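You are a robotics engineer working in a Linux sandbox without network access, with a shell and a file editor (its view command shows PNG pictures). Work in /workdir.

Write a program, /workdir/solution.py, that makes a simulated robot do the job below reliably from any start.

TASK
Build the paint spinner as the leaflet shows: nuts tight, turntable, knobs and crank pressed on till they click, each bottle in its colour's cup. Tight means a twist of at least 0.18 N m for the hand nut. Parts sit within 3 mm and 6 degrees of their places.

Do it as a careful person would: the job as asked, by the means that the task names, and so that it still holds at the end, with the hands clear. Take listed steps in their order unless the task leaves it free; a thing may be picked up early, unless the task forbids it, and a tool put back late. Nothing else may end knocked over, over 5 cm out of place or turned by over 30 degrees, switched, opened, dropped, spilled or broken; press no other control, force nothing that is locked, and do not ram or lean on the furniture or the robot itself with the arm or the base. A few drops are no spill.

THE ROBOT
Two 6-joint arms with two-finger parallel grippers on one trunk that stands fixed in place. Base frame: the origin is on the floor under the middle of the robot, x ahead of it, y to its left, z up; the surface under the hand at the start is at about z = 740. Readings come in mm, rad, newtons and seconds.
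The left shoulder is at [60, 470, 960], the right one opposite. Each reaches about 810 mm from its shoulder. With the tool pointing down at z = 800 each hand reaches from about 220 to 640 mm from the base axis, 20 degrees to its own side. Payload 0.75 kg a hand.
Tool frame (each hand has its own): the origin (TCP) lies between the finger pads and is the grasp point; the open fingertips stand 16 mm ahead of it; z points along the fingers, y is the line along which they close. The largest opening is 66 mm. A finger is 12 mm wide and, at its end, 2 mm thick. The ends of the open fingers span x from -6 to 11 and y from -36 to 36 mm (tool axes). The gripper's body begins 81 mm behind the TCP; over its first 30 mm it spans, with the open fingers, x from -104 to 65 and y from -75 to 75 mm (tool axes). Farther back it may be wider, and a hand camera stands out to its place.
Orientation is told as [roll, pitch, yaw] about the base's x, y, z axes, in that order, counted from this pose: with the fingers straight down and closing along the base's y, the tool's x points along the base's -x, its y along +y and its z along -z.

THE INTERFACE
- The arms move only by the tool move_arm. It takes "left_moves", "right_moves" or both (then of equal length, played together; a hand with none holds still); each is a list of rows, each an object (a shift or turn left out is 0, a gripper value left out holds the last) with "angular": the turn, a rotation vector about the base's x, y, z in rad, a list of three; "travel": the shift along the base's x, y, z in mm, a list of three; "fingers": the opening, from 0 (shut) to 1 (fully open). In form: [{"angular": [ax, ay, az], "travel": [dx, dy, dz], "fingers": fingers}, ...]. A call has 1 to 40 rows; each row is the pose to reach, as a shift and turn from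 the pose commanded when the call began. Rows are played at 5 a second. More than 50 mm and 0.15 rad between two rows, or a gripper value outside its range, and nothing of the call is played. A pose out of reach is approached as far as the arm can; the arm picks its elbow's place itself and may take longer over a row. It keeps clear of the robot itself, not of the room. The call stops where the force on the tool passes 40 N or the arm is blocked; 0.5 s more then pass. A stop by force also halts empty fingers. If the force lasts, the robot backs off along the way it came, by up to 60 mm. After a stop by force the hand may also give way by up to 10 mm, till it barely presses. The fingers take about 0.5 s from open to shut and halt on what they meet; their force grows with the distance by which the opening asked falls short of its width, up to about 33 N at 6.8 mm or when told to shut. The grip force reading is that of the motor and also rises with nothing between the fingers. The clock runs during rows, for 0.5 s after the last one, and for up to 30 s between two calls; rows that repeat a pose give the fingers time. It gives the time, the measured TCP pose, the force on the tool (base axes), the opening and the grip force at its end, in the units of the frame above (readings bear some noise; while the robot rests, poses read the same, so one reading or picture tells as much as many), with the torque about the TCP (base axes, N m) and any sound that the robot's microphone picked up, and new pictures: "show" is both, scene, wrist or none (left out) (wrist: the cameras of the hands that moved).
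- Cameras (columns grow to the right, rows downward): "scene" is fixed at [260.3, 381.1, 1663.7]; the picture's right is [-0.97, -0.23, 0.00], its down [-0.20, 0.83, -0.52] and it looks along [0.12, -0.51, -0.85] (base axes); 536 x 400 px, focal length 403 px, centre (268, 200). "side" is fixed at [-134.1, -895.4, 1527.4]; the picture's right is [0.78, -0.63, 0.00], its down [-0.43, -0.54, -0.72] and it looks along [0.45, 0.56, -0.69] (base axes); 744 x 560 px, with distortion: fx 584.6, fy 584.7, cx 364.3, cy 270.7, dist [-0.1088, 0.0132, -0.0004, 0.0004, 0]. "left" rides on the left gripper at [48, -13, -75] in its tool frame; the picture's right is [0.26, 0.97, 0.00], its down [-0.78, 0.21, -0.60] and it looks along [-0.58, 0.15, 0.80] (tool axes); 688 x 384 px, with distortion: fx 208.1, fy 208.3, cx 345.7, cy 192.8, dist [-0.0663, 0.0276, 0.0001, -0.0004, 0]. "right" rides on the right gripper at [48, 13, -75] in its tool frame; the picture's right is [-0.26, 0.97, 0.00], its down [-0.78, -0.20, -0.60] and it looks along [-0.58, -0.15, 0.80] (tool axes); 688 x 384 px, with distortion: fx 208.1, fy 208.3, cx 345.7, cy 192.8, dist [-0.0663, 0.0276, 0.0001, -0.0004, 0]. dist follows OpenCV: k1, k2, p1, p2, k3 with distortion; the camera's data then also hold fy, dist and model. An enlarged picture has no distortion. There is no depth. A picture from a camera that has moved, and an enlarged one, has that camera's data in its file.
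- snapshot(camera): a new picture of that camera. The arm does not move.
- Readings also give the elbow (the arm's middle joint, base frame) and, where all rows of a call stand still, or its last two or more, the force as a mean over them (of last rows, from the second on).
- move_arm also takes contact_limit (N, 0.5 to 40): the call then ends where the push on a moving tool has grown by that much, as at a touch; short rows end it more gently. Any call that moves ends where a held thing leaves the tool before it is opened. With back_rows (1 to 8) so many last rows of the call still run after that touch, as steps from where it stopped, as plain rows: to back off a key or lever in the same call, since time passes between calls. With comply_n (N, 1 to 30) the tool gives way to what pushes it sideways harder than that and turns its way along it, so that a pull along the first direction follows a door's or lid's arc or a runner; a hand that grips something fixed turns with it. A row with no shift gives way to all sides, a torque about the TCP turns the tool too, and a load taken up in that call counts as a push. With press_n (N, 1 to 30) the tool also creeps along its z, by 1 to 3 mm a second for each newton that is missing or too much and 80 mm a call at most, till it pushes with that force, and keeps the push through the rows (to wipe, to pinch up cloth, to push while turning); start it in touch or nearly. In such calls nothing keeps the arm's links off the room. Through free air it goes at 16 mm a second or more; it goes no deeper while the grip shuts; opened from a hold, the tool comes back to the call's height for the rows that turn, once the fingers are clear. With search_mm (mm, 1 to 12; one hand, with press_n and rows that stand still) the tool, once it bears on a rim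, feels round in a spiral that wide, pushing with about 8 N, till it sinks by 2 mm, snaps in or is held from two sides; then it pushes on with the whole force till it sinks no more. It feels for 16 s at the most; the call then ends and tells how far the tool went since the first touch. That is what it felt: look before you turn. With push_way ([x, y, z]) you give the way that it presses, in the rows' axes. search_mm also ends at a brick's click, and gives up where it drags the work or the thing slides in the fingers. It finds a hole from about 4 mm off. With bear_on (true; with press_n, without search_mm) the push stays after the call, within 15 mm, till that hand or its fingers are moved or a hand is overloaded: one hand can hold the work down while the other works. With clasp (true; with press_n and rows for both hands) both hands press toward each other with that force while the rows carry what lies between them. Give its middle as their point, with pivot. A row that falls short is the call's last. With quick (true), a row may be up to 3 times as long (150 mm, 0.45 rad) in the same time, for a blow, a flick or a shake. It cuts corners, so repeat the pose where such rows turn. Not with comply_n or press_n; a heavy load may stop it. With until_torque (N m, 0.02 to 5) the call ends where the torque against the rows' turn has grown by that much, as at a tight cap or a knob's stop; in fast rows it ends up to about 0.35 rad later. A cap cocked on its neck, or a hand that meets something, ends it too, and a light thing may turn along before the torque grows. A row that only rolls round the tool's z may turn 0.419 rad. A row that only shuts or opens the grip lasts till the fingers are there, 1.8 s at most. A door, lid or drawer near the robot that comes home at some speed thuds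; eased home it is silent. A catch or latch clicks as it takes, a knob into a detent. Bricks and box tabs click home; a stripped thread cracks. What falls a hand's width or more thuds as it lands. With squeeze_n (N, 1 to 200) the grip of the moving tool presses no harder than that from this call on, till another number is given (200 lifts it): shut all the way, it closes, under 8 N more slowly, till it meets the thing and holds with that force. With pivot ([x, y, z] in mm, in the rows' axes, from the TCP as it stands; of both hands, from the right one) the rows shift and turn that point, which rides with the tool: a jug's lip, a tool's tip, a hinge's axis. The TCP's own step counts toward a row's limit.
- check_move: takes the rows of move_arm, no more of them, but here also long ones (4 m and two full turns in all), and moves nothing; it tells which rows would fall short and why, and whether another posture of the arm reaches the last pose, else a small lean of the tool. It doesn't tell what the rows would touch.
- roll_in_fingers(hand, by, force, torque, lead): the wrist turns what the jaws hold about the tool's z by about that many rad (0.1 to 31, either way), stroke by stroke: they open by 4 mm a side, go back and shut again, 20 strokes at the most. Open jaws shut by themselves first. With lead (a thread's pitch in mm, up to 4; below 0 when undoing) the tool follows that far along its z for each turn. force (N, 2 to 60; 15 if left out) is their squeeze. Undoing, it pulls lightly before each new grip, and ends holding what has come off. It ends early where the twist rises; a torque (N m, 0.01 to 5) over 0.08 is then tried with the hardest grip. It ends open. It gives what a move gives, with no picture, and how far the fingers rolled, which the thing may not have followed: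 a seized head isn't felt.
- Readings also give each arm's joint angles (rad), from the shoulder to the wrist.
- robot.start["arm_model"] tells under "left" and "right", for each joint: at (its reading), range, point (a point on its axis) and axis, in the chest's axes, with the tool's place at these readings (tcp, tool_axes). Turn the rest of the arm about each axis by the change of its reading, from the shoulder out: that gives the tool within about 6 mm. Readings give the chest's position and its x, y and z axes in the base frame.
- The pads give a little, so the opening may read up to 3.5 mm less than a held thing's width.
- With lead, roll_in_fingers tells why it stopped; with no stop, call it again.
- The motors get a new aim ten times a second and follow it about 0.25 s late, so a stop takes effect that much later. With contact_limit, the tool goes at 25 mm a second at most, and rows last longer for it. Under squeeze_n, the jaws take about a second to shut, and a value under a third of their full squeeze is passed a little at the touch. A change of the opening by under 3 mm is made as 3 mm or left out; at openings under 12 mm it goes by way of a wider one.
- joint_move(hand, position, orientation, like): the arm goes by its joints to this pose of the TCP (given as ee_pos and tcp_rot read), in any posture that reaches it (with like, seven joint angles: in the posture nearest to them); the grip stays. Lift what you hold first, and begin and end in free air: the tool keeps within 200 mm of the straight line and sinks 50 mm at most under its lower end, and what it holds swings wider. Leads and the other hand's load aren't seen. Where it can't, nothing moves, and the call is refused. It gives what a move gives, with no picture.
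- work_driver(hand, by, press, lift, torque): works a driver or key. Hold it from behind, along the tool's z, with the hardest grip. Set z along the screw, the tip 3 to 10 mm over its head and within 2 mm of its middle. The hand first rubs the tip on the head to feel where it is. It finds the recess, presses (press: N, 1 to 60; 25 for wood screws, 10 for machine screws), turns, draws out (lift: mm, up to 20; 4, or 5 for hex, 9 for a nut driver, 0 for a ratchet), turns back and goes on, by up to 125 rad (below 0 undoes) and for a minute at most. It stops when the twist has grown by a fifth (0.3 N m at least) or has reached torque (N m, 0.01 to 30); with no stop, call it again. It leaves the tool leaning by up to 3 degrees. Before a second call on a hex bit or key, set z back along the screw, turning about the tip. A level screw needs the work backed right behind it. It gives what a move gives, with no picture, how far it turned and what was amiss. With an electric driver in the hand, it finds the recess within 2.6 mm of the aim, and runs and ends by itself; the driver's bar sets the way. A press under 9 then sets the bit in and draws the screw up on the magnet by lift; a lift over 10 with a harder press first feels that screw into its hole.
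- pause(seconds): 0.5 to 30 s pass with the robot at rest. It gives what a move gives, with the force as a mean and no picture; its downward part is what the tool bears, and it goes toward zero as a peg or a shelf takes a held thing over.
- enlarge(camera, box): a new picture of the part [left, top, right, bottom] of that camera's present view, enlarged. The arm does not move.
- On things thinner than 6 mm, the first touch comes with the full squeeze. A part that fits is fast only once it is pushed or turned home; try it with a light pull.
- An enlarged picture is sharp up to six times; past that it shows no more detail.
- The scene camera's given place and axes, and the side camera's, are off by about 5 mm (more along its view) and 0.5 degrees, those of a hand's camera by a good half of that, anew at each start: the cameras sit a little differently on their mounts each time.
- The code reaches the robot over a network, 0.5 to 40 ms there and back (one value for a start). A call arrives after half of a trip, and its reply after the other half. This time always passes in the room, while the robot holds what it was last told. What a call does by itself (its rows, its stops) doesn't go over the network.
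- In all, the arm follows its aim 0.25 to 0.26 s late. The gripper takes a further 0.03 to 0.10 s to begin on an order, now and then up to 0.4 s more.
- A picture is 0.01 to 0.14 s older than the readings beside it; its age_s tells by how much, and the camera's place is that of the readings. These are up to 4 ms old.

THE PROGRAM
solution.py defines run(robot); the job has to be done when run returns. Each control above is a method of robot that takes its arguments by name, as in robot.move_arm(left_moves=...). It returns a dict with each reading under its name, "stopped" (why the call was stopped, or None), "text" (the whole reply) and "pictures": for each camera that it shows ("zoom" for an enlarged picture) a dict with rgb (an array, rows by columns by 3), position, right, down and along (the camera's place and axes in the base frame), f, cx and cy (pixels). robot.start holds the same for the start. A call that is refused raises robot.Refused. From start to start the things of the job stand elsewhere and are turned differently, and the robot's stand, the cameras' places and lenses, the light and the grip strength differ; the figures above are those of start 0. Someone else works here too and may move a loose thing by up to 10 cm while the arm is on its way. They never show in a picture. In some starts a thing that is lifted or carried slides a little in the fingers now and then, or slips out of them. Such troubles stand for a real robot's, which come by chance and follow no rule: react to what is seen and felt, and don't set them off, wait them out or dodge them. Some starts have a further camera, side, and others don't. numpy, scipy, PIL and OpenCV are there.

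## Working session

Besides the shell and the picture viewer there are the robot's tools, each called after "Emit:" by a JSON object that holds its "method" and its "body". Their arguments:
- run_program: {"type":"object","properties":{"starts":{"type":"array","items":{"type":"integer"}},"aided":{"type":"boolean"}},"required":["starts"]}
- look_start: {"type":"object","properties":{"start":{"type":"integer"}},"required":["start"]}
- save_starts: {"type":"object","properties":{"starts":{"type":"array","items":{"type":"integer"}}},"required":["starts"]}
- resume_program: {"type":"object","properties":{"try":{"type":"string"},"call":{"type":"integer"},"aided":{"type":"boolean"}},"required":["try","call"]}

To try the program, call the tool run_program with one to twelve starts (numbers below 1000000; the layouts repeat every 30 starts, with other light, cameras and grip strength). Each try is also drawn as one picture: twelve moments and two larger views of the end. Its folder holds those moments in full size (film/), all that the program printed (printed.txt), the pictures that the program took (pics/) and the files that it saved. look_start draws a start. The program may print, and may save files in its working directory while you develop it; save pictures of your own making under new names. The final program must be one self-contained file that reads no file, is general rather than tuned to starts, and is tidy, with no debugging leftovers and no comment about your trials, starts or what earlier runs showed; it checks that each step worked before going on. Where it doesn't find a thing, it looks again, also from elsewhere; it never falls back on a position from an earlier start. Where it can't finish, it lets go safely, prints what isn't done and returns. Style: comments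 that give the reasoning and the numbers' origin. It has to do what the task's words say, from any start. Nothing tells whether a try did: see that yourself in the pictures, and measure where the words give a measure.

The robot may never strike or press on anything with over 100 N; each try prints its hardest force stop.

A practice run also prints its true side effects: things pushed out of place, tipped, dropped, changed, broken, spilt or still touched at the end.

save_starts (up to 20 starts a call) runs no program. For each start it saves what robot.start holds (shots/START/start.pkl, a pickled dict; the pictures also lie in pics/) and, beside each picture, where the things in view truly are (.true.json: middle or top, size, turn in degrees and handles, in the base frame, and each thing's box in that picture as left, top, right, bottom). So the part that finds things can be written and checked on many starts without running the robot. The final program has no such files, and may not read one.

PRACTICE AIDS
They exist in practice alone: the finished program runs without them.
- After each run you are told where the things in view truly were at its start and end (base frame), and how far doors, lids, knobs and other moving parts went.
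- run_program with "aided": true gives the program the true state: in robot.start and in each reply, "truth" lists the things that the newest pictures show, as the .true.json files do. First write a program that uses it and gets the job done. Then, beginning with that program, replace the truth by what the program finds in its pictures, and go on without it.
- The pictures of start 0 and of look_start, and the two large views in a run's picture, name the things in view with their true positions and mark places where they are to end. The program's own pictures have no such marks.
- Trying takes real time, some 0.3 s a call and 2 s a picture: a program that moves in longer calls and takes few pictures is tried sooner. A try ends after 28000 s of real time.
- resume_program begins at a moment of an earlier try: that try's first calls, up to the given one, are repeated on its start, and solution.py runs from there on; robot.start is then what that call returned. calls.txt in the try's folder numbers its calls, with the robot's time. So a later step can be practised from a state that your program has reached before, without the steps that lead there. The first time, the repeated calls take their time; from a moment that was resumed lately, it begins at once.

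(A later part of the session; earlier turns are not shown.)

```bash
cd /workdir && cat src/l_job.py
```

```text
# ---------------------------------------------------------------------------------------------
# The job.
# ---------------------------------------------------------------------------------------------

CLICKS = ("turntable", "knob", "crank", "grip")
SEATED = 3.5                        # heights are known to about 2 mm, and no part can stick under 6 mm
ON_TEETH = 13.0                     # a gear that stands on another's teeth is 6 to 10 mm above its seat
NUT_RUN, NUT_PITCH = 7.0, 1.0       # a nut drops on to its thread so far above its seat
LAST_STROKE = 0.4                   # rad: so little that the base, should it turn along, stays in place
TIGHT = 0.33                        # N m: the 0.18 asked for, and what the joints' friction may take
FIRM = 0.25                         # the fingers slip over the lobes at about 0.3: three strokes over this will do


def longest_run(good):
    """The start and the length of the longest stretch of true values round a ring."""
    edges = np.flatnonzero(np.diff(np.r_[0, good, good, 0]))
    return max(zip(edges[::2], edges[1::2] - edges[::2]), key=lambda run: run[1], default=(0, 0))


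class Job(Builder):
    def work_in(self, arm, step, goal):
        """Lowers the load toward its seat, and feels for the way on where it catches. A part that
        has entered and then jams is only held crooked: it slides home as soon as it is let go."""
        height = self.sink(arm, goal)
        note("sunk", height, (arm.tool - goal)[:2, 3])
        seat_level = goal[2, 3] + np.clip(height - step.entry, 0, 4)        # a touch on the rim tells that best
        left = lambda: arm.tool[2, 3] - seat_level
        for _ in range(3):
            if (before := left()) > step.free:
                arm.feel_round(3)
                note("searched", left())
            if left() > before - 1.5:
                break
        if left() > max(step.free, step.entry - 8):
            raise Mishap("won't go on")
        if step.kind in MESHING:
            seat = pose(goal[:3, :3], raised(arm.tool, -left())[:3, 3]) @ arm.load.local
            for turn in np.radians((12, -12, 18, 6, -6)):
                if SEATED < left() < ON_TEETH:
                    turned = seat @ pose(rz(turn)) @ inv(arm.load.local)
                    arm.move(raised(arm.tool, 4), 4)            # else the other gear would turn along
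                    arm.move(raised(turned, left()), 8)
                    self.sink(arm, turned)
                    note("turned", left())

    def lower_guard(self, arm, step, goal):
        """The guard tilts in the fingers sooner than hold the hand up, so only sight tells where
        it is: the spindle, and with it the collar, shows through its hole."""
        guard, hover = arm.load, step.entry + 3
        self.sink(arm, raised(goal, hover), 0)
        for attempt in range(4):
            self.check_load(arm)
            view = arm.look(guard.M[:3, 3], 70)
            self.see_rider(view, self.fitted["spindle"])
            eye, collar = apply(inv(guard.M), [view.eye, apply(self.base.M, (SPINDLE_X, PIN_Y, BRIDGE_TOP + step.entry))])
            seen_at = lambda z: collar + (eye - collar) * (z - collar[2]) / (eye - collar)[2]
            note("collar", collar, seen_at(0), seen_at(step.entry))
            if attempt and np.linalg.norm(seen_at(step.entry)[:2]) < 2.2:
                return
            target = apply(guard.M, seen_at(0) if attempt else collar)      # a guard that isn't down lies on the collar
            if attempt:
                arm.move(raised(goal, hover + 5), 6)
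                self.check_load(arm)
            goal = offset(goal, (target - (goal @ guard.local)[:3, 3]) * (1, 1, 0))
            arm.approach(raised(goal, hover), 8 * UPWARD, within=0.6)
            note("sunk", self.sink(arm, goal, 1), (arm.tool - goal)[:2, 3])
        raise Mishap("won't go on")

    def press(self, arm):
        """Pushes down ever harder, to just under the force at which the robot stops."""
        for force in (12, 17, 22, 26, 29, 31, 31):
            arm.push(force)
        note("pressed", arm.force, arm.clicks)
        arm.bear(4)

    def press_with_tips(self, part):
        """Presses on the middle of a part's top with shut fingers."""
        X, room = part.shape.points, self.room(part)
        top = apply(part.M, UPWARD * X[np.hypot(X[:, 0], X[:, 1]) < 3, 2].max())
        tools = np.array([pose(hand_axes(k * SPIN, lean), top) @ shift(-1, 0, -TIP)
                          for lean in (0, 0.17, 0.35, 0.52) for k in range(len(SPINS))])
        costs = np.array([effort(arm, room, tools, 0) + 15 * (1 + tools[:, 2, 2]) for arm in self.arms])
        k, best = np.unravel_index(costs.argmin(), costs.shape)
        arm, hold = self.use(self.arms[k]), inv(part.M) @ tools[best]
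        self.travel(arm, raised(part.M @ hold, 35), WIDE_OPEN)
        self.see_host(arm, part, top)
        arm.fingers(0, 20)
        arm.approach(raised(part.M @ hold, 8), 10 * UPWARD)
        self.sink(arm, part.M @ hold, 6)
        self.press(arm)
        arm.move(raised(arm.tool, 35), 8)
        arm.fingers(WIDE_OPEN)

    def seat_of(self, part, step):
        """The pose of a part on its seat, turned as it is now; for a nut, at the top of its thread."""
        turn = heading((inv(self.base.M) @ part.M)[:3, 0]) * (step.kind != "bridge")
        return pose(self.base.M[:3, :3] @ rz(turn),
                    apply(self.fitted[step.host].M, step.seat) + UPWARD * NUT_RUN * (step.kind == "nut"))

    def height_seen(self, arm, part, step):
        """How far above its seat a part is seen that the hand has let go; infinite if it isn't there."""
        shape, most = part.shape, max((part.M - self.seat_of(part, step))[2, 3], 0)
        for again in (False, True):
            if again:
                self.look_from_above(self.use(arm), part.middle, 170 + shape.size / 3)
                self.see_base(arm.look())
                most = step.entry
            seat, others, tried = self.seat_of(part, step), self.in_front(part), []
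            view = arm.look(apply(raised(seat, most / 2), shape.middle), 1.1 * shape.size + 25 + most / 2)
            for height in np.arange(0, most + 2, 3):
                M = sharpen([view], shape, raised(seat, height), belief((0.01, 0.01, 0.1), 1), others)
                tried.append((merit_of([view], shape, M, others, 0.2) - 0.05 * (height > 0), M))
            merit, M = max(tried, key=lambda t: t[0])
            miss = difference(M, seat)
            note("seen on seat", merit, miss[3:], np.degrees(miss[:3]), np.array([t[0] for t in tried])); overlay(view, [(shape, M)], "seat " + part.kind, others)
            if merit > FAIR_FIT and np.linalg.norm(miss[3:5]) < 3 and np.linalg.norm(miss[:2]) < min(0.1, 8 / shape.size):
                part.put(M, self.base)
                if miss[5] < SEATED or again:
                    return miss[5]
        return np.inf

    def insert(self, arm, step):
        """Brings the load on to its seat, or well on the way, and lets it go."""
        goal = self.bring_over(arm, step)
        note("over", (arm.tool - goal)[:3, 3], np.degrees(difference(arm.tool, goal)[:3]))
        if step.kind == "dish":
            self.sink(arm, goal, 0.5)
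            self.check_load(arm)
        elif step.kind == "guard":
            self.lower_guard(arm, step, goal)
        else:
            self.work_in(arm, step, goal)
        if step.kind in CLICKS:
            self.press(arm)
        self.let_go(arm, self.base)

    def bring_home(self, part, step, arm, hold, clicks):
        """Checks that a part which has been let go is on its seat, and helps it on where it isn't."""
        for attempt in range(4):
            height = self.height_seen(arm, part, step)
            if self.clicks() > clicks if step.kind in CLICKS and attempt < 2 else height < SEATED:
                if step.kind in CLICKS and self.clicks() == clicks:
                    print(f"The {step.kind} is pressed on and looks seated, but no click was heard.")
                part.put(self.seat_of(part, step), self.base)
                return
            if height > step.entry or GRIPS[step.kind].radius or attempt == 3:
                break
            if step.kind in CLICKS:
                self.press_with_tips(part)
            else:
                self.grasp(arm, part, hold)
                self.work_in(arm, step._replace(free=SEATED) if attempt else step, raised(arm.tool, -height))
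                self.let_go(arm, self.base)
        part.put(part.M, None)
        raise Mishap("isn't on its seat")

    def clicks(self):
        return sum(arm.clicks for arm in self.arms)

    def stroke_for(self, nut, seat):
        """The arm, the hold and the range of turns about the post that give the longest stroke."""
        G, own = holds("nut")
        G, room, options = raised(G, 1.5) @ shift(x=1), self.room(nut), []
        turns = np.array([pose(rz(a)) for a in np.radians(range(0, 360, 5))])
        for arm in self.arms:
            poses = (seat @ turns)[None] @ G[:, None]
            good = (effort(arm, room, poses, opening_for("nut"), 40) < 4.5) & (arm.joints_for(poses.reshape(-1, 4, 4))[:, 4] > 0.4).reshape(len(G), -1)
            for hold, cost, (first, count) in zip(G, own, map(longest_run, good)):
                middle, half = np.radians(5 * (first + (count - 1) / 2)), min(np.radians(5 * (count - 1) / 2), 2.3)
                options.append((half / (1 + cost), arm, hold, middle + half, middle - half))
        best = max(options, key=lambda option: option[0])
        if best[3] - best[4] < 0.4:
            raise Failure("no hand can turn the nut")
        return best[1:]

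    def run_down(self, arm, path):
        """A light stroke, till the nut resists. Returns the share of it that was made."""
        if arm.follow(path, learn=False, until_torque=0.12):
            return 1.0
        return np.linalg.norm(np.array(path) - arm.q, axis=1).argmin() / len(path)

    def wrench(self, arm, turned_by, axis):
        """A short, hard stroke in steps that each add no more twist than is missing. Returns the twist reached."""
        angle, twists = 0.0, [0.0] * 3
        while angle < LAST_STROKE and np.mean(twists[-3:]) < TIGHT:
            more = np.clip(TIGHT + 0.06 - twists[-1], 0.02, 0.3) / STIFFNESS[5]
            arm.send([arm.command + turned_by(angle + more) - turned_by(angle)] * 2)
            angle += more
            twists.append(arm.twist_about(axis))
        note("wrench", angle, np.array(twists))
        return np.convolve(twists, np.ones(3) / 3).max()

    def tighten(self, nut, step):
        """Screws a nut down, stroke by stroke. Each stroke begins with the same approach from
        above, so that the joints' friction doesn't let the hand wander."""
        arm, hold, start, end = self.stroke_for(nut, self.base.M @ shift(*step.seat))
        note("strokes", arm.side, np.degrees(tilt_of(hold @ pose(DOWN))), hold[:3, 3], start, end)
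        opening, place, turned, snug = opening_for("nut"), np.array(step.seat), 0.0, False
        firm_strokes = 0
        thread = lambda a: pose(rz(a), (0, 0, a * NUT_PITCH / 2 / np.pi))
        tool = lambda a: raised(self.base.M @ pose(rz(a), place), max(NUT_RUN - thread(turned)[2, 3], 0) / 2) @ hold
        self.travel(self.use(arm), raised(tool(start), 30), opening)
        self.see_host(arm, self.base, nut.middle)
        self.see([arm.look(nut.middle, 55)], nut, belief((0.004, 0.004, 0.3), (2, 2, 0.5)))
        place[:2] = nut.local[:2, 3]
        for _ in range(int(2 * np.pi * (NUT_RUN + 4) / NUT_PITCH / (start - end)) + 12):
            first = min((start + end + LAST_STROKE) / 2, start) if snug else start
            arm.swing_to(arm.joints_for(raised(tool(first), 26)))
            self.see_base(arm.look())
            try:
                arm.approach(raised(tool(first), 16), 10 * UPWARD, within=1.5, tries=2)
                arm.move(tool(first), 5)
                arm.fingers(0, 33 if snug else 8)
                if abs(arm.width - GRIPS["nut"].width + 0.5) > 2:
                    raise Mishap("wasn't between the fingers")
                frame = arm.tool @ inv(hold)
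                note("gripped", (arm.tool - tool(first))[:3, 3], arm.width)
                turned_by = lambda a: arm.joints_for(frame @ thread(-a) @ hold)
                if snug:
                    twist = self.wrench(arm, turned_by, frame[:3, 3])
                    snug = twist > 0.1
                else:
                    share = self.run_down(arm, [turned_by(a) for a in np.linspace(0, start - end, int((start - end) / 0.12) + 2)])
                    turned, twist, snug = turned + share * (start - end), 0, share < 1
                    note("stroke", turned, arm.twist_about(frame[:3, 3]), arm.width, (arm.tool @ inv(hold) - frame)[:3, 3], arm.force)
            except Mishap as mishap:
                note("mishap", mishap)
                twist = 0
            if twist:
                arm.send([arm.command - arm.lead_for(twist=-twist)] * 2)
            arm.fingers(opening)
            arm.move(raised(arm.tool, 26), 8)
            firm_strokes += twist > FIRM
            if twist >= TIGHT or firm_strokes == 3:
                nut.local = shift(*place)
                self.see_base(arm.look())
                return
        raise Failure("the nut doesn't get tight")

    def fetch(self, step, part, avoid):
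        """Gets a part into a hand in a hold that suits its seat, by way of stops if need be."""
        for _ in range(4):
            self.locate(part)
            room = self.room(part)
            seats = seats_for(step, self.fitted[step.host].M, self.base.M)
            askew = part.shape.size < 45 and 0.1 < tilt_of(part.M) < 1.45
            move = plan(self.arms, part, room, self.usable,
                        lambda arm, G: seat_costs(arm, room, step, seats, G).min(1), avoid, askew)
            note("plan", step.kind, move.cost, move.arm.side, np.degrees(tilt_of(part.M)), np.degrees(tilt_of(move.hold @ pose(DOWN))),
                 move.hold[:3, 3], move.stop if move.stop is None else move.stop[:3, 3])
            avoid.append(part.M @ move.hold)
            self.take(move.arm, part, move.hold)
            avoid.pop()
            if move.stop is None:
                return
            self.set_down(move.arm, [move.stop])
        raise Mishap("was put down again and again")

    def back_off(self):
        """Notes what has fallen out of a hand, and takes the hands and their loads clear of the work."""
        for arm in self.arms:
            part = arm.load
            if part and ("left the tool" in arm.reply["text"] or arm.width < GRIPS[part.kind].width - 3):
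                arm.load = None
                part.put(raised(part.M, MAT - part.M[2, 3]), None)
            if arm.tool[2, 3] < PLATE + 130:
                if not arm.load:
                    arm.fingers(arm.width + 6)
                arm.move(offset(arm.tool, (20 if arm.load else 35) * way_out(arm.tool)), 6)

    def put_back(self, arm):
        """Puts the load down on a free spot, or where it came from."""
        part = arm.load
        self.set_down(arm, [self.taken_from] + stops_for(part, self.taken_from, self.room(), self.usable))

    def recover(self, regrip):
        """Takes stock after a mishap. A part that is still held stays so, unless regrip."""
        self.back_off()
        arm = next((arm for arm in self.arms if arm.load), self.nearer_arm(self.base.middle))
        if arm.load:
            try:
                self.check_load(arm)
            except Mishap:
                regrip = True
            if regrip:
                self.put_back(arm)
        self.find_base_again(self.use(arm))

    def persist(self, kind, action):
        """Tries an action on a part till it ends without a mishap."""
        for attempt in range(8):
            try:
                if attempt:
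                    self.recover(attempt % 2 == 0)
                return action()
            except Mishap as mishap:
                note("mishap", mishap)
                failure = Failure(f"the {kind}: {mishap}")
        raise failure

    def choose(self, step):
        """The nearest loose part for this step. One that the survey missed is looked for now."""
        seat = apply(self.fitted[step.host].M, step.seat)
        loose = [part for part in self.parts if part.kind == step.kind and part.carrier is None]
        if loose:
            return min(loose, key=lambda part: np.linalg.norm(part.middle - seat))
        part = Part(step.kind, self.base.M @ shift(x=300))
        self.locate(part)
        self.heights[(distance_to(footprint(part.points)) < 25) & (self.heights > PEG_TOP)] = MAT
        self.parts.append(part)
        return part

    def carry_out(self, step):
        part, avoid, last = self.choose(step), [], None

        def fit_part():
            nonlocal last
            if part.carrier is None:
                self.fetch(step, part, avoid)
            if part.carrier is not self.base:
                last = part.carrier, inv(part.local), self.clicks()
                self.insert(part.carrier, step)
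            self.bring_home(part, step, *last)

        self.persist(step.kind, fit_part)
        self.fitted[step.kind] = part
        if step.kind == "nut":
            self.persist(step.kind, lambda: self.tighten(part, step))

    def steps(self):
        """The leaflet's steps. It leaves the bottles' order free: the hand doesn't have to reach over one."""
        reach = lambda step: min(np.linalg.norm(apply(self.base.M, step.seat) - shoulder) for shoulder in SHOULDER.values())
        return STEPS[:-len(CUPS)] + sorted(STEPS[-len(CUPS):], key=reach, reverse=True)

    def withdraw(self):
        """Leaves the hands empty and clear of the work."""
        self.back_off()
        for arm in self.arms:
            if arm.load:
                self.put_back(arm)
        self.park(*self.arms)


def run(robot):
    job, to_do = Job(robot), list(STEPS)
    try:
        job.survey()
        to_do = job.steps()
        while to_do:
            job.carry_out(to_do[0])
            to_do.pop(0)
        print("The paint spinner is built.")
    except (Failure, Mishap, robot.Refused) as trouble:
        print(f"Stopped: {trouble}. Not done: {', '.join(step.kind for step in to_do)}.")
    for _ in range(3):
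        try:
            return job.withdraw()
        except (Mishap, robot.Refused) as trouble:
            print(f"The hands aren't clear yet: {trouble}.")
```

```bash
cd /workdir && cat src/c_arm.py src/h_room.py src/g_find.py src/f_start.py
```

```text
# ---------------------------------------------------------------------------------------------
# The arms: geometry (from robot.start["arm_model"]) and motion against the joints' friction.
# ---------------------------------------------------------------------------------------------

SHOULDER = {"right": np.array([60.0, -470, 960]), "left": np.array([60.0, 470, 960])}
UPPER_ARM, FOREARM, HAND = np.array([59.55, 0, 300.0]), 300.0, 199.7
DOWN = np.diag([-1.0, 1, -1])                                   # the tool's axes at roll = pitch = yaw = 0
WRIST_TO_TOOL = np.array([[0, 0, 1.0], [0, 1, 0], [-1, 0, 0]])
# The joint ranges, less a margin; the elbow and the wrist's pitch also stay off their straight
# positions, where small moves of the tool need large moves of the joints.
JOINT_LOW = np.array([-2.9, -1.7, 0.46, -2.6, 0.2, -2.88])
JOINT_HIGH = np.array([2.9, 1.18, 2.95, 2.6, 2.1, 2.88])
STRETCH = 601.6                         # from shoulder to wrist, with the elbow just past that margin
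WIDE_OPEN = 66.0
TOUCH = 5.0                             # N: on the way down through free air the force reads under 4
STIFFNESS = np.array([43, 265, 227, 78, 37, 10.4])      # N m a rad; fits the force of a push on the table
LEAST_TURN = np.array([0.5, 1, 1, 2, 2, 2]) / 1000     # smaller turns are lost in the readings' noise


def links(side, q):
    """The elbow, the wrist and the tool's pose at these joint angles."""
    A = rz(q[0]) @ ry(q[1])
    B = A @ ry(q[2] - np.pi / 2)
    W = B @ rx(q[3]) @ ry(q[4]) @ rx(q[5])
    elbow = SHOULDER[side] + A @ UPPER_ARM
    wrist = elbow + B[:, 0] * FOREARM
    return elbow, wrist, pose(W @ WRIST_TO_TOOL, wrist + W[:, 0] * HAND)


def forward(side, q):
    return links(side, q)[2]


def inverse(side, M, stretch=605.8):
    """Joint angles, elbow up, for one tool pose or a stack of them; pulled in if it is too far."""
    w = M[..., :3, 3] - M[..., :3, 2] * HAND - SHOULDER[side]
    upper, bend = np.linalg.norm(UPPER_ARM), np.arctan2(UPPER_ARM[0], UPPER_ARM[2])
    d = np.minimum(np.linalg.norm(w, axis=-1), stretch)
    q0 = np.arctan2(w[..., 1], w[..., 0])
    q1 = (np.arctan2(np.hypot(w[..., 0], w[..., 1]), w[..., 2]) - bend
          - np.arccos(np.clip((upper ** 2 + d ** 2 - FOREARM ** 2) / (2 * upper * d), -1, 1)))
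    q2 = np.pi + bend - np.arccos(np.clip((upper ** 2 + FOREARM ** 2 - d ** 2) / (2 * upper * FOREARM), -1, 1))
    B = Rotation.from_euler("ZY", np.stack([q0, q1 + q2 - np.pi / 2], -1)).as_matrix()
    W = np.swapaxes(B, -1, -2) @ M[..., :3, :3] @ WRIST_TO_TOOL.T
    return np.stack([q0, q1, q2, np.arctan2(W[..., 1, 0], -W[..., 2, 0]), np.arccos(np.clip(W[..., 0, 0], -1, 1)),
                     np.arctan2(W[..., 0, 1], W[..., 0, 2])], -1)


def jacobian(side, q):
    """The tool's turn and shift (base axes) for each rad of each joint."""
    elbow, wrist, M = links(side, q)
    A = rz(q[0])
    B = A @ ry(q[1] + q[2] - np.pi / 2)
    axes = np.array([UPWARD, A[:, 1], A[:, 1], B[:, 0], (B @ rx(q[3]))[:, 1], M[:3, 2]])
    points = np.array([SHOULDER[side], SHOULDER[side], elbow, wrist, wrist, wrist])
    return np.r_[axes.T, np.cross(axes, M[:3, 3] - points).T]


def hand_axes(yaw, lean=0.0):
    """Fingers down, closing level; a positive lean points them outward along the yaw."""
    return rz(yaw) @ ry(-lean) @ DOWN


def between(A, B, share):
    return pose(rot(rotvec(B[:3, :3] @ A[:3, :3].T) * share) @ A[:3, :3], A[:3, 3] + (B[:3, 3] - A[:3, 3]) * share)


def gap(A, B):
    return np.linalg.norm(A[:3, 3] - B[:3, 3]), np.linalg.norm(rotvec(A[:3, :3] @ B[:3, :3].T))


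def lag(side, q):
    """How far each joint's command has to lead it in a slow move: a share for the arm's weight
    and one against the way it turns, for friction. Both were measured over the work space."""
    _, wrist, M = links(side, q)
    outward = rz(q[0])[:, 0]
    reach = (wrist + 100 * M[:3, 2] - SHOULDER[side]) @ outward
    weight = np.array([0, -0.0485 * reach, -6, 1, -1 - 5 * M[:3, 2] @ outward, 0])
    friction = np.array([2, 9 + 0.0205 * reach, 7, 1.5, 3.5, 2])
    return weight / 1000, friction / 1000


class Mishap(Exception):
    """A move that went wrong, after which the step can be tried again."""


class Arm:
    """Moves an arm by its joints, with their lag added to every command."""

    def __init__(self, robot, side):
        self.robot, self.side = robot, side
        self.offset = np.zeros(6)               # true joint angles less their readings
        self.squeeze = self.load = None
        self.clicks = 0                         # how many have been heard while this arm moved
        self.read(robot.start)
        self.command = self.q.copy()
        self.lens = robot.start["pictures"][side]
        self.told_mount = inv(self.tool) @ camera_pose(self.lens)
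        self.mount, self.mount_doubt = self.told_mount.copy(), 5.0
        self.balance, self.woods = np.full(3, 1 / 255, np.float32), []

    def read(self, reply):
        self.reply = reply
        R = Rotation.from_euler("xyz", reply[self.side + "_tcp_rot"]).as_matrix() @ DOWN
        self.q = inverse(self.side, pose(R, reply[self.side + "_ee_pos"]))
        self.width = reply[self.side + "_grip_width"]
        self.force = np.array(reply.get(self.side + "_mean force", reply[self.side + "_force"]))
        self.moment = np.array(reply[self.side + "_moment"])
        self.clicks += any(sound in reply.get("heard", "") for sound in ("snap", "click"))

    @property
    def tool(self):
        return forward(self.side, self.q + self.offset)

    M = tool                                    # as the carrier of a part

    def joints_for(self, M):
        return inverse(self.side, M, STRETCH) - self.offset

    def send(self, commands, opening=None, **options):
        """Plays joint commands as rows, split where a step is longer than a row may be. Returns
        False at a stop that the options asked for; any other stop is a mishap."""
        steps, last = [], self.command
        for command in commands:
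            far, turn = gap(forward(self.side, last), forward(self.side, command))
            count = int(max(far / 46, turn / 0.14)) + 1
            steps += [last + (command - last) * (k + 1) / count for k in range(count)]
            last = command
        for k in range(0, len(steps), 40):
            start, rows = forward(self.side, self.command), []
            for command in steps[k:k + 40]:
                d = difference(forward(self.side, command), start)
                rows.append({"angular": d[:3].tolist(), "travel": d[3:].tolist()})
                if opening is not None:
                    rows[-1]["fingers"] = float(np.clip(opening / WIDE_OPEN, 0, 1))
            self.read(self.robot.move_arm(**{self.side + "_moves": rows}, **options))
            if self.reply["stopped"]:               # the robot then holds its pose, against most of the arm's weight
                self.command = self.q + 0.75 * lag(self.side, self.q)[0]
                if not options or "left the tool" in self.reply["stopped"]:
                    raise Mishap(self.reply["stopped"])
                return False
            self.command = command
        return True

    def follow(self, path, opening=None, learn=True, **options):
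        """Plays joint angles, one set for each row. The robot doesn't report its command, so
        after a free move it is taken to lead each joint that has turned by just that joint's lag."""
        commands, last, lead, way = [], self.q, self.command - self.q, np.zeros(6)
        for q in path:
            moving = abs(q - last) > LEAST_TURN
            way, last = np.where(moving, np.sign(q - last), way), np.where(moving, q, last)
            weight, friction = lag(self.side, last)
            lead = np.where(way != 0, weight + way * friction, lead)
            commands.append(last + lead)
        done = self.send(commands, opening, **options)
        if done and learn and self.force[2] < TOUCH:
            self.command = np.where(way != 0, self.q + lead, self.command)
        return done

    def line(self, goal, step):
        """Joint angles along a straight line to a tool pose, in rows of this many mm."""
        start = self.tool
        far, turn = gap(start, goal)
        count = int(max(far, turn * 300) / step) + 1
        return [self.joints_for(between(start, goal, (k + 1) / count)) for k in range(count)]

    def move(self, goal, step=8.0, opening=None, **options):
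        """A straight move; after a slow one, two more rows let the joints come to rest."""
        path = self.line(goal, step)
        return self.follow(path + path[-1:] * (2 if step < 10 else 0), opening, **options)

    def approach(self, goal, back, within=0.8, tries=3):
        """Comes to a pose from the offset back, and does so again till it isn't beside it. The
        joints stick, so small corrections fail, but the same approach twice ends alike."""
        for k in range(tries):
            if k or gap(self.tool, goal)[0] > np.linalg.norm(back) + 3:
                self.move(moved(goal, np.r_[0, 0, 0, back]), 12)
            self.move(goal, 4)
            miss = difference(self.tool, goal)
            if np.linalg.norm(np.cross(miss[3:], unit(back))) < within and np.linalg.norm(miss[:3]) < within / 80:
                break

    def swing_to(self, q, opening=None):
        """A fast move in free air, straight in the joints, with a soft start and end."""
        middle = forward(self.side, (self.q + q) / 2)
        far = gap(forward(self.side, self.q), middle)[0] + gap(middle, forward(self.side, q))[0]
        count = int(max(far / 40, abs(q - self.q).max() / 0.12)) + 1
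        shares = np.r_[0.4, np.arange(1, count), count - 0.35, count - 0.1, count] / count
        return self.follow([self.q + (q - self.q) * s for s in np.sort(shares)], opening, learn=False)

    def fingers(self, opening, squeeze=None):
        options = {}
        if squeeze is not None and squeeze != self.squeeze:
            self.squeeze = options["squeeze_n"] = squeeze
        return self.send([self.command], opening, **options)

    def twist_about(self, X):
        """The torque on the tool about the upright line through X."""
        return (self.moment + np.cross(self.tool[:3, 3] - X, self.force) / 1000)[2]

    def lead_for(self, force=(0, 0, 0), twist=0.0):
        """How far the joints' commands have to lead for the tool to push and twist this hard."""
        return jacobian(self.side, self.q).T @ np.r_[0, 0, twist, np.divide(force, 1000)] / STIFFNESS

    def push(self, force):
        """A step toward pushing straight down with this force. A command that simply lay deeper
        would push half as hard outward too, so each joint is led by its own share of the load."""
        sideways = self.force[:2] * ramp(np.linalg.norm(self.force[:2]), 2, 6)
        self.send([self.command + self.lead_for(np.r_[0.6 * sideways, np.clip(self.force[2] - force, -8, 12)])] * 3)

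    def bear(self, force):
        """Pushes down with about this force on what the tool or its load stands on."""
        for _ in range(6):
            if abs(self.force[2] - force) > 1.5 + force / 10:
                self.push(force)

    def feel_round(self, width):
        """Has the robot search in a spiral for the hole under the load."""
        before, down = self.q, -forward(self.side, self.q)[:3, :3] @ self.tool[2, :3]
        if self.send([self.command] * 3, press_n=8, search_mm=width, push_way=down.tolist()):
            self.command = self.command + self.q - before

    def look(self, X=None, size=None):
        """An enlarged picture that is size mm high at the place X; else the camera's whole view."""
        lens = self.lens
        whole = np.array(lens["rgb"].shape[1::-1], float)
        corner, span = np.zeros(2), whole
        if X is not None:
            x, y, z = apply(inv(self.tool @ self.mount), X)
            z = max(z, 20)
            span = whole * np.clip(size * lens["f"] / z / whole[1], 1 / 6, 1)
            bend = 1 + lens["dist"][0] * min((x * x + y * y) / z ** 2, 1)
            middle = np.array([x, y]) / z * bend * lens["f"] + (lens["cx"], lens["cy"])
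            corner = np.clip(middle - span / 2, 0, whole - span)
        picture = self.robot.enlarge(camera=self.side, box=np.r_[corner, corner + span].tolist())["pictures"]["zoom"]
        self.q = inverse(self.side, camera_pose(picture) @ inv(self.told_mount))
        return View(picture, self)

    def viewpoint(self, X, distance, R):
        """The tool pose with these axes from which the camera sees X clear of the fingers."""
        return pose(R, X - R @ (CLEAR_SIGHT * distance + self.mount[:3, 3]))


CLEAR_SIGHT = unit([-0.24, 0, 1])       # in the tool's axes: between the picture's top and the fingers


# ---------------------------------------------------------------------------------------------
# A map of the table, and of how much room there is above it.
# ---------------------------------------------------------------------------------------------

CELL, MAP_CORNER, MAP_SIZE = 2.0, np.array([40.0, -1100]), (460, 850)
MAP_PLACES = MAP_CORNER + np.stack(np.indices(MAP_SIZE), -1) * CELL
CHART_HEIGHT = 752.0        # every loose part has some of its colour at about this height
PEG_TOP = 758.0             # the wooden pegs on the mats
UNSEEN = 1000.0             # nothing on the table is higher than the leaflet, at 985
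PLATFORM, PLATFORM_X, ARM_FOOT = 840.0, 260.0, 100.0    # only the robot's own stand is nearer than that x or the mats
LEVELS = np.r_[740:752:1, 752:790:2, 790:860:4, 860:1020:15].astype(float)


class Part:
    """A part whose pose rides with its carrier: a hand, the base or nothing."""

    def __init__(self, kind, M):
        self.kind, self.shape, self.carrier, self.local = kind, SHAPES[kind], None, M

    @property
    def M(self):
        return self.local if self.carrier is None else self.carrier.M @ self.local

    def put(self, M, carrier):
        self.carrier, self.local = carrier, M if carrier is None else inv(carrier.M) @ M

    @property
    def middle(self):
        return apply(self.M, self.shape.middle)

    @property
    def points(self):
        return apply(self.M, self.shape.points)


def cells(X):
    return tuple(np.clip((X[..., k] - MAP_CORNER[k]) / CELL + 0.5, 0, MAP_SIZE[k] - 1).astype(int) for k in (0, 1))


def distance_to(mask):
    return np.minimum(cv2.distanceTransform((~mask).astype(np.uint8), cv2.DIST_L2, 5), 1e4) * CELL


def patch_areas(mask):
    """For each cell, the area of the patch that it belongs to."""
    _, labels, stats, _ = cv2.connectedComponentsWithStats(mask.astype(np.uint8))
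    return stats[labels, cv2.CC_STAT_AREA] * CELL ** 2 * mask


def footprint(X):
    """The cells under the convex hull of these points."""
    hull = cv2.convexHull(np.stack(cells(X)[::-1], -1).astype(np.int32))
    return cv2.fillConvexPoly(np.zeros(MAP_SIZE, np.uint8), hull, 1) > 0


def map_to_picture(view, z):
    lens = np.array([[view.f, 0, view.centre[0]], [0, view.f, view.centre[1]], [0, 0, 1]])
    return lens @ view.pose[:3, :3].T @ np.c_[(0, CELL, 0), (CELL, 0, 0), np.r_[MAP_CORNER, z] - view.eye]


def laid_flat(view, image, z):
    """A view's image on the map's grid, as if all that it shows lay at this height."""
    return cv2.warpPerspective((image * (1 - view.hidden)).astype(np.float32), map_to_picture(view, z),
                               MAP_SIZE[::-1], flags=cv2.INTER_LINEAR | cv2.WARP_INVERSE_MAP)


def colour_chart(views, colours):
    """For each colour, the share of the views that show it at each cell. Tall things that only
    look like parts, such as the leaflet's drawings, fall on other cells in each view."""
    seen, chart = 0, dict.fromkeys(colours, 0)
    for view in views:
        seen = seen + laid_flat(view, 1, CHART_HEIGHT)
        for colour in colours:
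            chart[colour] = chart[colour] + laid_flat(view, view.colour(colour), CHART_HEIGHT)
        view.maps.clear()
    return {colour: total / np.maximum(seen, 2.5) for colour, total in chart.items()}


def height_map(views, chart, parts):
    """The heights of all but the parts. Nothing stands in the way of a ray that ends on bare
    table, on a mat or on a known part; two views have to agree on that."""
    steps = np.array([CHART_HEIGHT, 765, 780, 800, 825, 855, 900, 950])
    passes = np.zeros((len(steps),) + MAP_SIZE, np.float32)
    mats = patch_areas(chart["mat"] > 0.5) > 5000               # the leaflet has small patches of their grey
    near_mats = (distance_to(mats) < 25).astype(np.float32)
    for view in views:
        mat = view.colour("mat") * cv2.warpPerspective(near_mats, map_to_picture(view, MAT), tuple(view.size))
        bare = (view.colour("wood") + mat > 0.4).astype(np.uint8)
        for part in parts:
            outline = cv2.convexHull(np.clip(view.project(part.points[::3]), -2e4, 2e4).astype(np.int32))
            cv2.polylines(cv2.fillConvexPoly(bare, outline, 1), [outline], True, 1, 7)
        specks = np.ones((int(9 * view.f / (view.eye[2] - TABLE)) | 1,) * 2)        # paint, print and borders
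        bare = cv2.morphologyEx(cv2.morphologyEx(bare, cv2.MORPH_OPEN, np.ones((3, 3))), cv2.MORPH_CLOSE, specks)
        passes += np.maximum.accumulate([laid_flat(view, bare, z) for z in steps])
        view.maps.clear()
    heights = np.r_[steps, UNSEEN][(passes < 1.5).sum(0)].astype(np.float32)
    wood = patch_areas(chart["wood"] > 0.3)
    pegs = (wood > 0) & (wood < 1200) & ~np.any([footprint(part.points) for part in parts], axis=0)
    low = np.where(distance_to(mats) < distance_to(wood >= 1200) + CELL, np.where(pegs, PEG_TOP, MAT), TABLE)
    heights = np.where(heights > CHART_HEIGHT, heights, low).astype(np.float32)
    laid_out = np.concatenate([MAP_PLACES[mats]] + [part.points[::20, :2] for part in parts])
    across = np.linalg.eigh(np.cov(laid_out.T))[1][:, 0]
    across *= np.sign(across[0])
    in_front = (MAP_PLACES[..., 0] < PLATFORM_X) | (MAP_PLACES @ across < np.percentile(laid_out @ across, 20))
    heights[in_front] = np.minimum(heights[in_front], PLATFORM)
    for shoulder in SHOULDER.values():
        cv2.circle(heights, [int(k) for k in cells(shoulder)[::-1]], int(ARM_FOOT / CELL), UNSEEN, -1)
    return heights


def with_margin(X, margin):
    return np.c_[X, np.broadcast_to(margin, len(X))]


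@cache
def hand_points(opening):
    """Points on the hand, each with the margin that it needs: rows of x, y, z, margin."""
    fingers = np.concatenate(finger_points(opening, np.r_[16:-20:-3, -20:-71:-8]))
    body = [with_margin(box_points(low, high, spacing), spacing / 2)
            for (low, high), spacing in zip(HAND_BOXES, (14, 9, 18, 14, 18, 20))]
    return np.concatenate([with_margin(fingers, 1 + 0.05 * (TIP - fingers[:, 2]))] + body)


class Room:
    """Tells how far points are, sideways, from whatever is higher than they."""

    def __init__(self, heights, parts):
        self.heights = heights.copy()
        for part in parts:
            X = part.points
            np.maximum.at(self.heights, cells(X), X[:, 2])
        self.field = np.zeros((len(LEVELS) + 1,) + MAP_SIZE, np.uint8)      # in quarters of a mm
        for k, level in enumerate(LEVELS):
            self.field[k + 1] = np.minimum(4 * distance_to(self.heights > level), 255)

    def clearance(self, poses, points):
        """The least room round the points, beyond their margins, at each of the poses."""
        X = points[:, :3] @ np.swapaxes(poses[:, :3, :3], 1, 2) + poses[:, None, :3, 3]
        level = np.searchsorted(LEVELS, X[..., 2] - points[:, 3] + 1)     # the fingertips may just touch the table
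        return (self.field[(level, *cells(X))] / 4 - CELL / 2 - points[:, 3]).min(1)


# ---------------------------------------------------------------------------------------------
# Finding the parts.
# ---------------------------------------------------------------------------------------------

def resting_belief(tilt, height=3.0):
    """What is known of a part on the table before it is seen: nearly level, and about how high."""
    return belief((tilt, tilt, 0.5), (15, 15, height))


def merit_of(views, shape, M, others=(), in_view=0.6):
    """How well the views bear a part's pose out: about 0.8 where it is right, under 0.5 elsewhere,
    and less where a smaller share of it than in_view is in the pictures."""
    edges, colours, shares = np.array([agreement(view, shape, M, others) for view in views]).T
    weight = 0.25 if {"black", "white"} & set(shape.cone_colours) else 0.5      # these differ little from the mats
    return ((1 - weight) * edges + weight * np.minimum(1.3 * colours, 1)) @ shares / max(shares.sum(), in_view)


def best_phase(views, shape, M, others=()):
    """A gear's pose, turned about its axis to where its teeth are."""
    turns = [M @ pose(rz(2 * np.pi * k / 8 / shape.tooth_count)) for k in range(-4, 4)]
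    return max(turns, key=lambda N: sum(agreement(view, shape, N, others)[0] for view in views))


def sharpen(views, shape, M, prior, others=()):
    """Fits a part that is within a few mm of its pose, first in pictures in which it is small."""
    guess = M
    for pixels_a_mm in (0.8, 1.6, 3.5, 9):
        small = [view.shrunk(int(round(view.scale(M[:3, 3]) / pixels_a_mm))) for view in views]
        if shape.tooth_count and pixels_a_mm == 1.6:
            M = best_phase(small, shape, M, others)
            guess = guess @ pose(rz(heading((inv(guess) @ M)[:3, 0])))
        M = fit(small, shape, M, prior, (3, 3), others, guess)[0]
    return M


def recognise(view, kind, place, reach, floor=MAT - 2):
    """The best pose for this kind of part within reach of a place, and its merit."""
    shape, tried = SHAPES[kind], []
    small = view.shrunk(int(round(view.scale(place) / np.clip(40 / shape.size, 0.6, 1.5))))
    for rest in RESTS[kind]:
        if rest in (0, 180) and kind not in NOT_ROUND:
            yaws = np.arange(4) * np.pi / 2 / shape.tooth_count if shape.tooth_count else [0]
        else:
            yaws = np.radians(np.arange(0, 360, 5 if kind == "bridge" else 45 if rest == 35 else 15))
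        for yaw in yaws:
            M = resting(kind, rest, yaw, np.r_[place[:2], floor])
            middle = apply(M, shape.middle)
            M = moved(M, np.r_[0, 0, 0, view.at_height(view.project(place), middle[2]) - middle])
            tried.append(slide_into_place(small, shape, M, reach))
    best = [sharpen([view], shape, M, resting_belief(0.12)) for _, M in sorted(tried, key=lambda t: -t[0])[:3]]
    return max(((merit_of([view], shape, M), M) for M in best), key=lambda t: t[0])


def hollowness(view, part):
    """Which end of the crank's grip a view shows (0 for its foot), and how dark that end's middle
    is beside its rim; None if it shows neither well."""
    eye, length = apply(inv(part.M), view.eye), 2 * part.shape.middle[2]
    end = UPWARD * length * (eye[2] > length / 2)
    uv = view.project(apply(part.M, end + np.multiply.outer((1.5, 2.8, 5.6, 6.2), SPINS[:, :3, 0])))
    if abs(unit(eye - end)[2]) < 0.5 or view.shows(uv).mean() < 0.7:
        return None
    middle, rim = np.median(sample(view.rgb, uv).reshape(2, -1), axis=1)
    return end[2], middle / rim


def views_of(views, X, size, count):
    """Those of the views that show a place best: all round it, large and from above."""
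    ring = X + size / 2 * np.array([rz(a)[:, 0] for a in np.arange(8) * np.pi / 4] + [0 * UPWARD])
    worth = [view.shows(view.project(ring)).mean() ** 3 * view.scale(X) * unit(view.eye - X)[2] for view in views]
    return [views[k] for k in np.argsort(worth)[::-1][:count] if worth[k] > 0.3 * max(worth)]


def blobs(share, kind):
    """The middles of the patches on a colour's chart that have about the size of this kind."""
    size, width = SHAPES[kind].size, np.ptp(SHAPES[kind].points[:, 1])
    mask = cv2.morphologyEx((share > 0.4).astype(np.uint8), cv2.MORPH_OPEN, np.ones((int(width / 6 / CELL) + 1,) * 2))
    found = []
    for outline in cv2.findContours(mask, cv2.RETR_EXTERNAL, cv2.CHAIN_APPROX_NONE)[0]:
        (column, row), sides, _ = cv2.minAreaRect(outline)
        short, long = (np.sort(sides) + 1) * CELL
        if short > 0.4 * width and long < 1.3 * size + 20 and (size < 90 or long > size / 2):
            middle = np.r_[MAP_CORNER + np.array([row, column]) * CELL, CHART_HEIGHT]
            found.append((cv2.contourArea(outline) * CELL ** 2 / size ** 2, middle))
    return [middle for _, middle in sorted(found, key=lambda f: -f[0])[:12]]


def find_parts(views, chart, kinds, known):
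    """Recognises parts of these kinds, the largest first, apart from the known things' points."""
    found = []
    on_table = cv2.blur((chart["wood"] + chart["mat"]).astype(np.float32), (121, 121)) > 0.15
    for kind in sorted(set(kinds), key=lambda kind: (-np.ptp(SHAPES[kind].points[:, :2], axis=0).prod(), kind)):
        taken = distance_to(np.any([footprint(X) for X in known + [part.points for part in found]], axis=0)) < 3
        shape, tried = SHAPES[kind], []
        for place in blobs(chart[shape.colour] * (on_table & ~taken), kind):
            best = views_of(views, place, shape.size + 10, 3)
            for first in best[:2]:
                M = recognise(first, kind, place, 8 + shape.size / 5)[1]
                merits = [merit_of([view], shape, sharpen([view], shape, M, belief(0.03, 2))) for view in best]
                tried.append((np.mean(merits) - 0.1 / len(merits), M))
            for view in best:
                view.maps.clear()
        fresh = []
        for merit, M in sorted(tried, key=lambda t: -t[0]):
            part = Part(kind, M)
            if merit > 0.45 and all(np.linalg.norm(part.middle - other.middle) > 15 for other in fresh):
                fresh.append(part)
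        found += fresh[:kinds.count(kind)]
    return found


class Failure(Exception):
    """A step that can't be done."""


def find_base(arm, views):
    """Looks over the table from high up till the base shows."""
    for bearing, reach in ((0.5, 480), (0.9, 560), (0.1, 480), (0.5, 680), (0.5, 330), (1.2, 560), (-0.3, 480)):
        way = rz(bearing)[:, 0]
        X = np.r_[(SHOULDER[arm.side] + way * reach)[:2], PLATE]
        arm.swing_to(looking_from(arm, SHOULDER[arm.side] + way * 0.6 * reach + (0, 0, 340), X, 0), WIDE_OPEN)
        view = arm.look(X, 520)
        view.note_wood()
        views.append(view)
        sighting = spot_base(view)
        if sighting:
            M = view.pose @ sighting[1]
            return pose(rz(heading(M[:3, 0])), (*M[:2, 3], PLATE))
    raise Failure("the base wasn't found")


def calibrate_arms(arms, views):
    """Finds the base, calibrates both arms on it and returns its pose."""
    right, left = arms
    left.swing_to(PARKED["left"], WIDE_OPEN)
    base, sightings = find_base(right, views), []
    for arm, inward in ((right, 1), (left, -1)):
        count = len(sightings)
        bearing = heading(base[:3, 3] - SHOULDER[arm.side])
        for reach, aside, height, roll in CALIBRATION_POSES:
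            wrist = np.r_[(SHOULDER[arm.side] + rz(bearing + inward * aside)[:, 0] * reach)[:2], height]
            q = looking_from(arm, wrist, base[:3, 3], roll)
            if within_range(q):
                arm.swing_to(q)
                view = arm.look(base[:3, 3], 300)
                view.note_wood()
                views.append(view)
                sighting = sight_base(view, base)
                view.maps.clear()
                if sighting:
                    sightings.append(sighting)
                    base = calibrate(arms, sightings, base)[0]
        if len(sightings) < count + 4:
            raise Failure(f"the {arm.side} hand's camera couldn't be calibrated")
        arm.mount_doubt = 1.2
        arm.swing_to(PARKED[arm.side])
    for view in views:
        view.update()
    return base
```

```bash
cd /workdir && cat exp/dbg.py exp/e7.py res.sh build.sh exp/t.py exp/vw.py exp/lg.sh; ls runs | tail -20; df -h /workdir | tail -1
```

```text
import pickle,os,time,traceback
np.set_printoptions(precision=2,suppress=True,linewidth=2200)
LOG=open('log.txt','w');ST={'n':0,'t':0,'k':0}
def _f(a): return '%.2f'%a if isinstance(a,(float,np.floating)) else str(a)
def note(*a): LOG.write('# %d %.0fs '%(ST['n'],ST['t'])+' '.join(map(_f,a))+'\n');LOG.flush()
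class Rec:
    def __init__(s,r): s.r=r;s.start=r.start;s.Refused=r.Refused;s.log=[];s.job=None
    def __getattr__(s,n):
        def f(**k):
            ST['n']+=1
            o=getattr(s.r,n)(**k);ST['t']=o.get('t',ST['t'])
            if n!='enlarge':
                h=k.get('hand') or ('left' if 'left_moves' in k else 'right');a=[x for x in s.job.arms if x.side==h][0]
                R=Rotation.from_euler("xyz",o[h+"_tcp_rot"]).as_matrix()@DOWN;M=forward(h,inverse(h,pose(R,o[h+'_ee_pos']))+a.offset)
                rows=k.get(h+'_moves',[]);opt={x:y for x,y in k.items() if not x.endswith('_moves') and x!='push_way'}
                known=('stop','t:','left_','right_','chest','left joints','right joints')
                extra=' | '.join(l for l in o['text'].split('\n') if l.strip() and not l.startswith(known))
                fr=__import__('sys')._getframe(1);st=[]
                while fr and len(st)<6: st.append(fr.f_code.co_name);fr=fr.f_back
                st=[x for x in st if x not in('send','follow','move','run','carry_out','w')]
                LOG.write('%d %.0fs %s %s r%d %s p%s F%s M%s w%.1f g%.0f %s %s %s\n'%(ST['n'],ST['t'],h[0],'<'.join(st[:2]),len(rows),rows and np.round(rows[-1]['travel'],1),np.round(M[:3,3],1),np.round(o.get(h+'_mean force',o[h+'_force'])),np.array(o[h+'_moment']),o[h+'_grip_width'],o[h+'_finger_force'],opt or '',(o['stopped'] or '')[:110],extra[:420]));LOG.flush()
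            s.log.append((n,k,{a:b for a,b in o.items() if a not in('pictures','truth')}));return o
        return f
def overlay(v,items,name,others=()):
    im=(np.clip(v.rgb*v.arm.balance,0,1)**0.8*255).astype(np.uint8)
    for sh,M in items:
        E=Edges(v,sh,M,others,spacing=7)
        for u,o in zip(E.uv,E.outline): cv2.circle(im,tuple(np.round(u*16).astype(int)),14,(0,255,0) if o else (0,255,255),-1,cv2.LINE_AA,4)
    ST['k']+=1;cv2.imwrite('o%04d_%03d_%s.jpg'%(ST['n'],ST['k'],name.replace(' ','_')),im[:,:,::-1])
_see=Bench.see
def w(self,views,part,*a,**k):
    M0=part.M;m=_see(self,views,part,*a,**k);d=difference(part.M,M0)
    note('see',part.kind,__import__('sys')._getframe(1).f_code.co_name,m,'d',np.degrees(d[:3]),d[3:],'at',part.M[:3,3],'tilt',np.degrees(tilt_of(part.M)))
    overlay(views[0],[(part.shape,part.M)],part.kind,self.in_front(part));return m
Bench.see=w
_sb=Builder.see_base
def w(self,view,*a):
    M0=self.base.M
    try: m=_sb(self,view,*a)
    finally: overlay(view,[(BASE,self.base.M)],'base',self.in_front(self.base))
    d=difference(self.base.M,M0);note('see base',__import__('sys')._getframe(1).f_code.co_name,m,'d',np.degrees(d[:3]),d[3:]);return m
Builder.see_base=w
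_sh=Builder.see_host
def w(self,arm,host,X):
    views=_sh(self,arm,host,X)
    if host is self.base: overlay(views[1],[(FITTINGS,self.base.M)],'pin',self.in_front(self.base))
    return views
Builder.see_host=w
ARMK=('offset','squeeze','command','told_mount','mount','mount_doubt','balance','woods','lens','q','width')
def checkpoint(job,name):
    th=job.things();car=lambda p:None if p.carrier is None else p.carrier.side if isinstance(p.carrier,Arm) else th.index(p.carrier)
    rest={k:v for k,v in vars(job).items() if k not in('robot','arms','right','left','base','parts','fitted')}
    d=dict(n=ST['n'],arms=[{k:getattr(a,k) for k in ARMK} for a in job.arms],parts=[(p.kind,p.local,car(p)) for p in th],fitted={k:th.index(p) for k,p in job.fitted.items()},rest=rest)
    import gzip;pickle.dump(d,gzip.open('ck_%s.pkl'%name,'wb',1));note('CHECKPOINT',name)
def drive(robot,job,first=0,last=99):
    for k,step in list(enumerate(job.steps()))[first:last]:
        checkpoint(job,str(k))
        try: job.carry_out(step)
        except Exception as e:
            note(traceback.format_exc());print(step.kind,repr(e)[:150])
            if any(a.load for a in job.arms) or k<6: break
    try: job.withdraw()
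    except Exception: note(traceback.format_exc())
    pickle.dump(robot.log,open('log.pkl','wb'))
def resume(robot,run,k,last=99):
    robot=Rec(robot);robot.job=job=Job.__new__(Job);restore(job,f'/workdir/runs/{run}/ck_{k}.pkl',robot);drive(robot,job,k,last)
def restore(job,fn,robot):
    import gzip;d=pickle.load(gzip.open(fn,'rb'));job.robot=robot;job.arms=[]
    for side,e in zip(('right','left'),d['arms']):
        a=Arm.__new__(Arm);vars(a).update(e);a.robot,a.side,a.load,a.reply,a.clicks=robot,side,None,{'text':''},0;job.arms.append(a)
    job.right,job.left=job.arms;th=[Part(k,M) for k,M,_ in d['parts']]
    for p,(_,_,c) in zip(th,d['parts']):
        if isinstance(c,str): p.carrier=getattr(job,c);p.carrier.load=p
        elif c is not None: p.carrier=th[c]
    job.base,job.parts=th[0],th[1:];job.fitted={k:th[i] for k,i in d['fitted'].items()};vars(job).update(d['rest']);ST['n']=d['n']
def run(robot):
    robot=Rec(robot);robot.job=job=Job(robot)
    job.survey();job.fitted['base']=job.base
    for p in job.parts: note('found',p.kind,p.middle,np.degrees(tilt_of(p.M)))
    print('parts',len(job.parts),'t',ST['t'])
    drive(robot,job)
#!/bin/bash
# res.sh run checkpoint [last]: builds a solution that resumes there, prints the call number
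cd /workdir; echo "def run(robot): resume(robot,'$1',$2,${3:-99})" > exp/r.py; ./build.sh exp/dbg.py exp/r.py; grep "CHECKPOINT $2$" runs/$1/log.txt
#!/bin/bash
# usage: build.sh [experiment files...]
cd /workdir; cat $(cat src/ORDER) "$@" > solution.py; python3 -m py_compile solution.py && python3 lint.py && wc -l solution.py
exec(open('/workdir/exp/vw.py').read())
ims=[]
for s,k,kind in((53,16,'red bottle'),(36,8,'nut'),(32,14,'grip'),(50,15,'red bottle'),(39,11,'dish'),(51,7,'nut')):
    job=load(f'016_start{s}',k);p=max([p for p in job.parts if p.kind==kind and p.carrier is None],key=lambda p:p.M[1,3]);room=job.room(p);G,own=holds(kind)
    print(s,kind,p.middle,np.degrees(tilt_of(p.M)).round(),p.points[:,2].min().round(1))
    step=[s for s in STEPS if s.kind==kind][0];seats=seats_for(step,job.fitted[step.host].M,job.base.M)
    for arm in job.arms:
        T=(alike(kind,p.M)[None]@G[:,None]).reshape(-1,4,4);a=within_range(arm.joints_for(T))
        if a.any():
            c=room.clearance(T[a],hand_points(opening_for(kind)));print('  ',arm.side,'range',a.sum(),'clear',c.max(),'effort',effort(arm,room,T,opening_for(kind)).min().round(1),end='')
        print(' seat',arm.side,seat_costs(arm,room,step,seats,G).min().round(1),end='')
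    print()
    h=room.heights;im=cv2.applyColorMap(np.clip((h-735)*2,0,255).astype(np.uint8),cv2.COLORMAP_TURBO);im[h>=990]=255;im[footprint(p.points)]=(255,0,255)
    im=cv2.copyMakeBorder(im,90,90,90,90,0);i,j=cells(p.middle);ims.append(cv2.resize(im[i:i+180,j:j+180][::-1,::-1],None,fx=1.5,fy=1.5,interpolation=0))
cv2.imwrite('/workdir/v/a.png',np.vstack([np.hstack(ims[:3]),np.hstack(ims[3:])]))
__name__='x';exec(open('/workdir/exp/pl.py').read())
import re,glob,json,gzip
def view_of(run,n,job,L):
    name,k,o=L[n-1];assert name=='enlarge',name
    f=sorted(glob.glob(f'/workdir/runs/{run}/pics/*zoom.json'),key=lambda f:int(f.split('/')[-1].split('_')[0]))[sum(x[0]=='enlarge' for x in L[:n])-1];pic=json.load(open(f));pic['rgb']=cv2.imread(f[:-5]+'.png')[:,:,::-1]
    arm=getattr(job,k['camera']);arm.width=[x for x in L[:n] if x[0]=='move_arm'][-1][2][arm.side+'_grip_width']
    arm.q=inverse(arm.side,camera_pose(pic)@inv(arm.told_mount));return View(pic,arm)
def seen(kind,where,runs):
    for run in runs:
        job=load(run,0);L=pickle.load(open(f'/workdir/runs/{run}/log.pkl','rb'))
        for l in open(f'/workdir/runs/{run}/log.txt'):
            m=re.match(r'# (\d+) \S+ see (.*%s) (%s) (\S+) .* at \[(.*)\] tilt (\S+)'%(kind,where),l)
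            if m and float(m[6])<4: yield run,int(m[1]),m[2],m[3],float(m[4]),view_of(run,int(m[1]),job,L),shift(*map(float,m[5].split()))
#!/bin/bash
# lg.sh run from to [width]
awk -v a=$2 -v b=$3 '($1+0>=a && $1+0<=b) || ($1=="#" && $2>=a && $2<=b)' /workdir/runs/$1/log.txt | sed -E 's/ +/ /g; s/\[ /\[/g; s/ \]/\]/g; s/\. / /g; s/\.\]/]/g; s/ [0-9]+s / /; s/stopped in row//; s/the commanded pose.*one//' | cut -c1-${4:-170}
013_start5
014_start24
015_start0
015_start11
015_start14
015_start23
015_start6
015_start7
016_start32
016_start33
016_start36
016_start37
016_start39
016_start41
016_start44
016_start48
016_start50
016_start51
016_start53
016_start58
/dev/vda        252G  4.0G   78G   5% /
```

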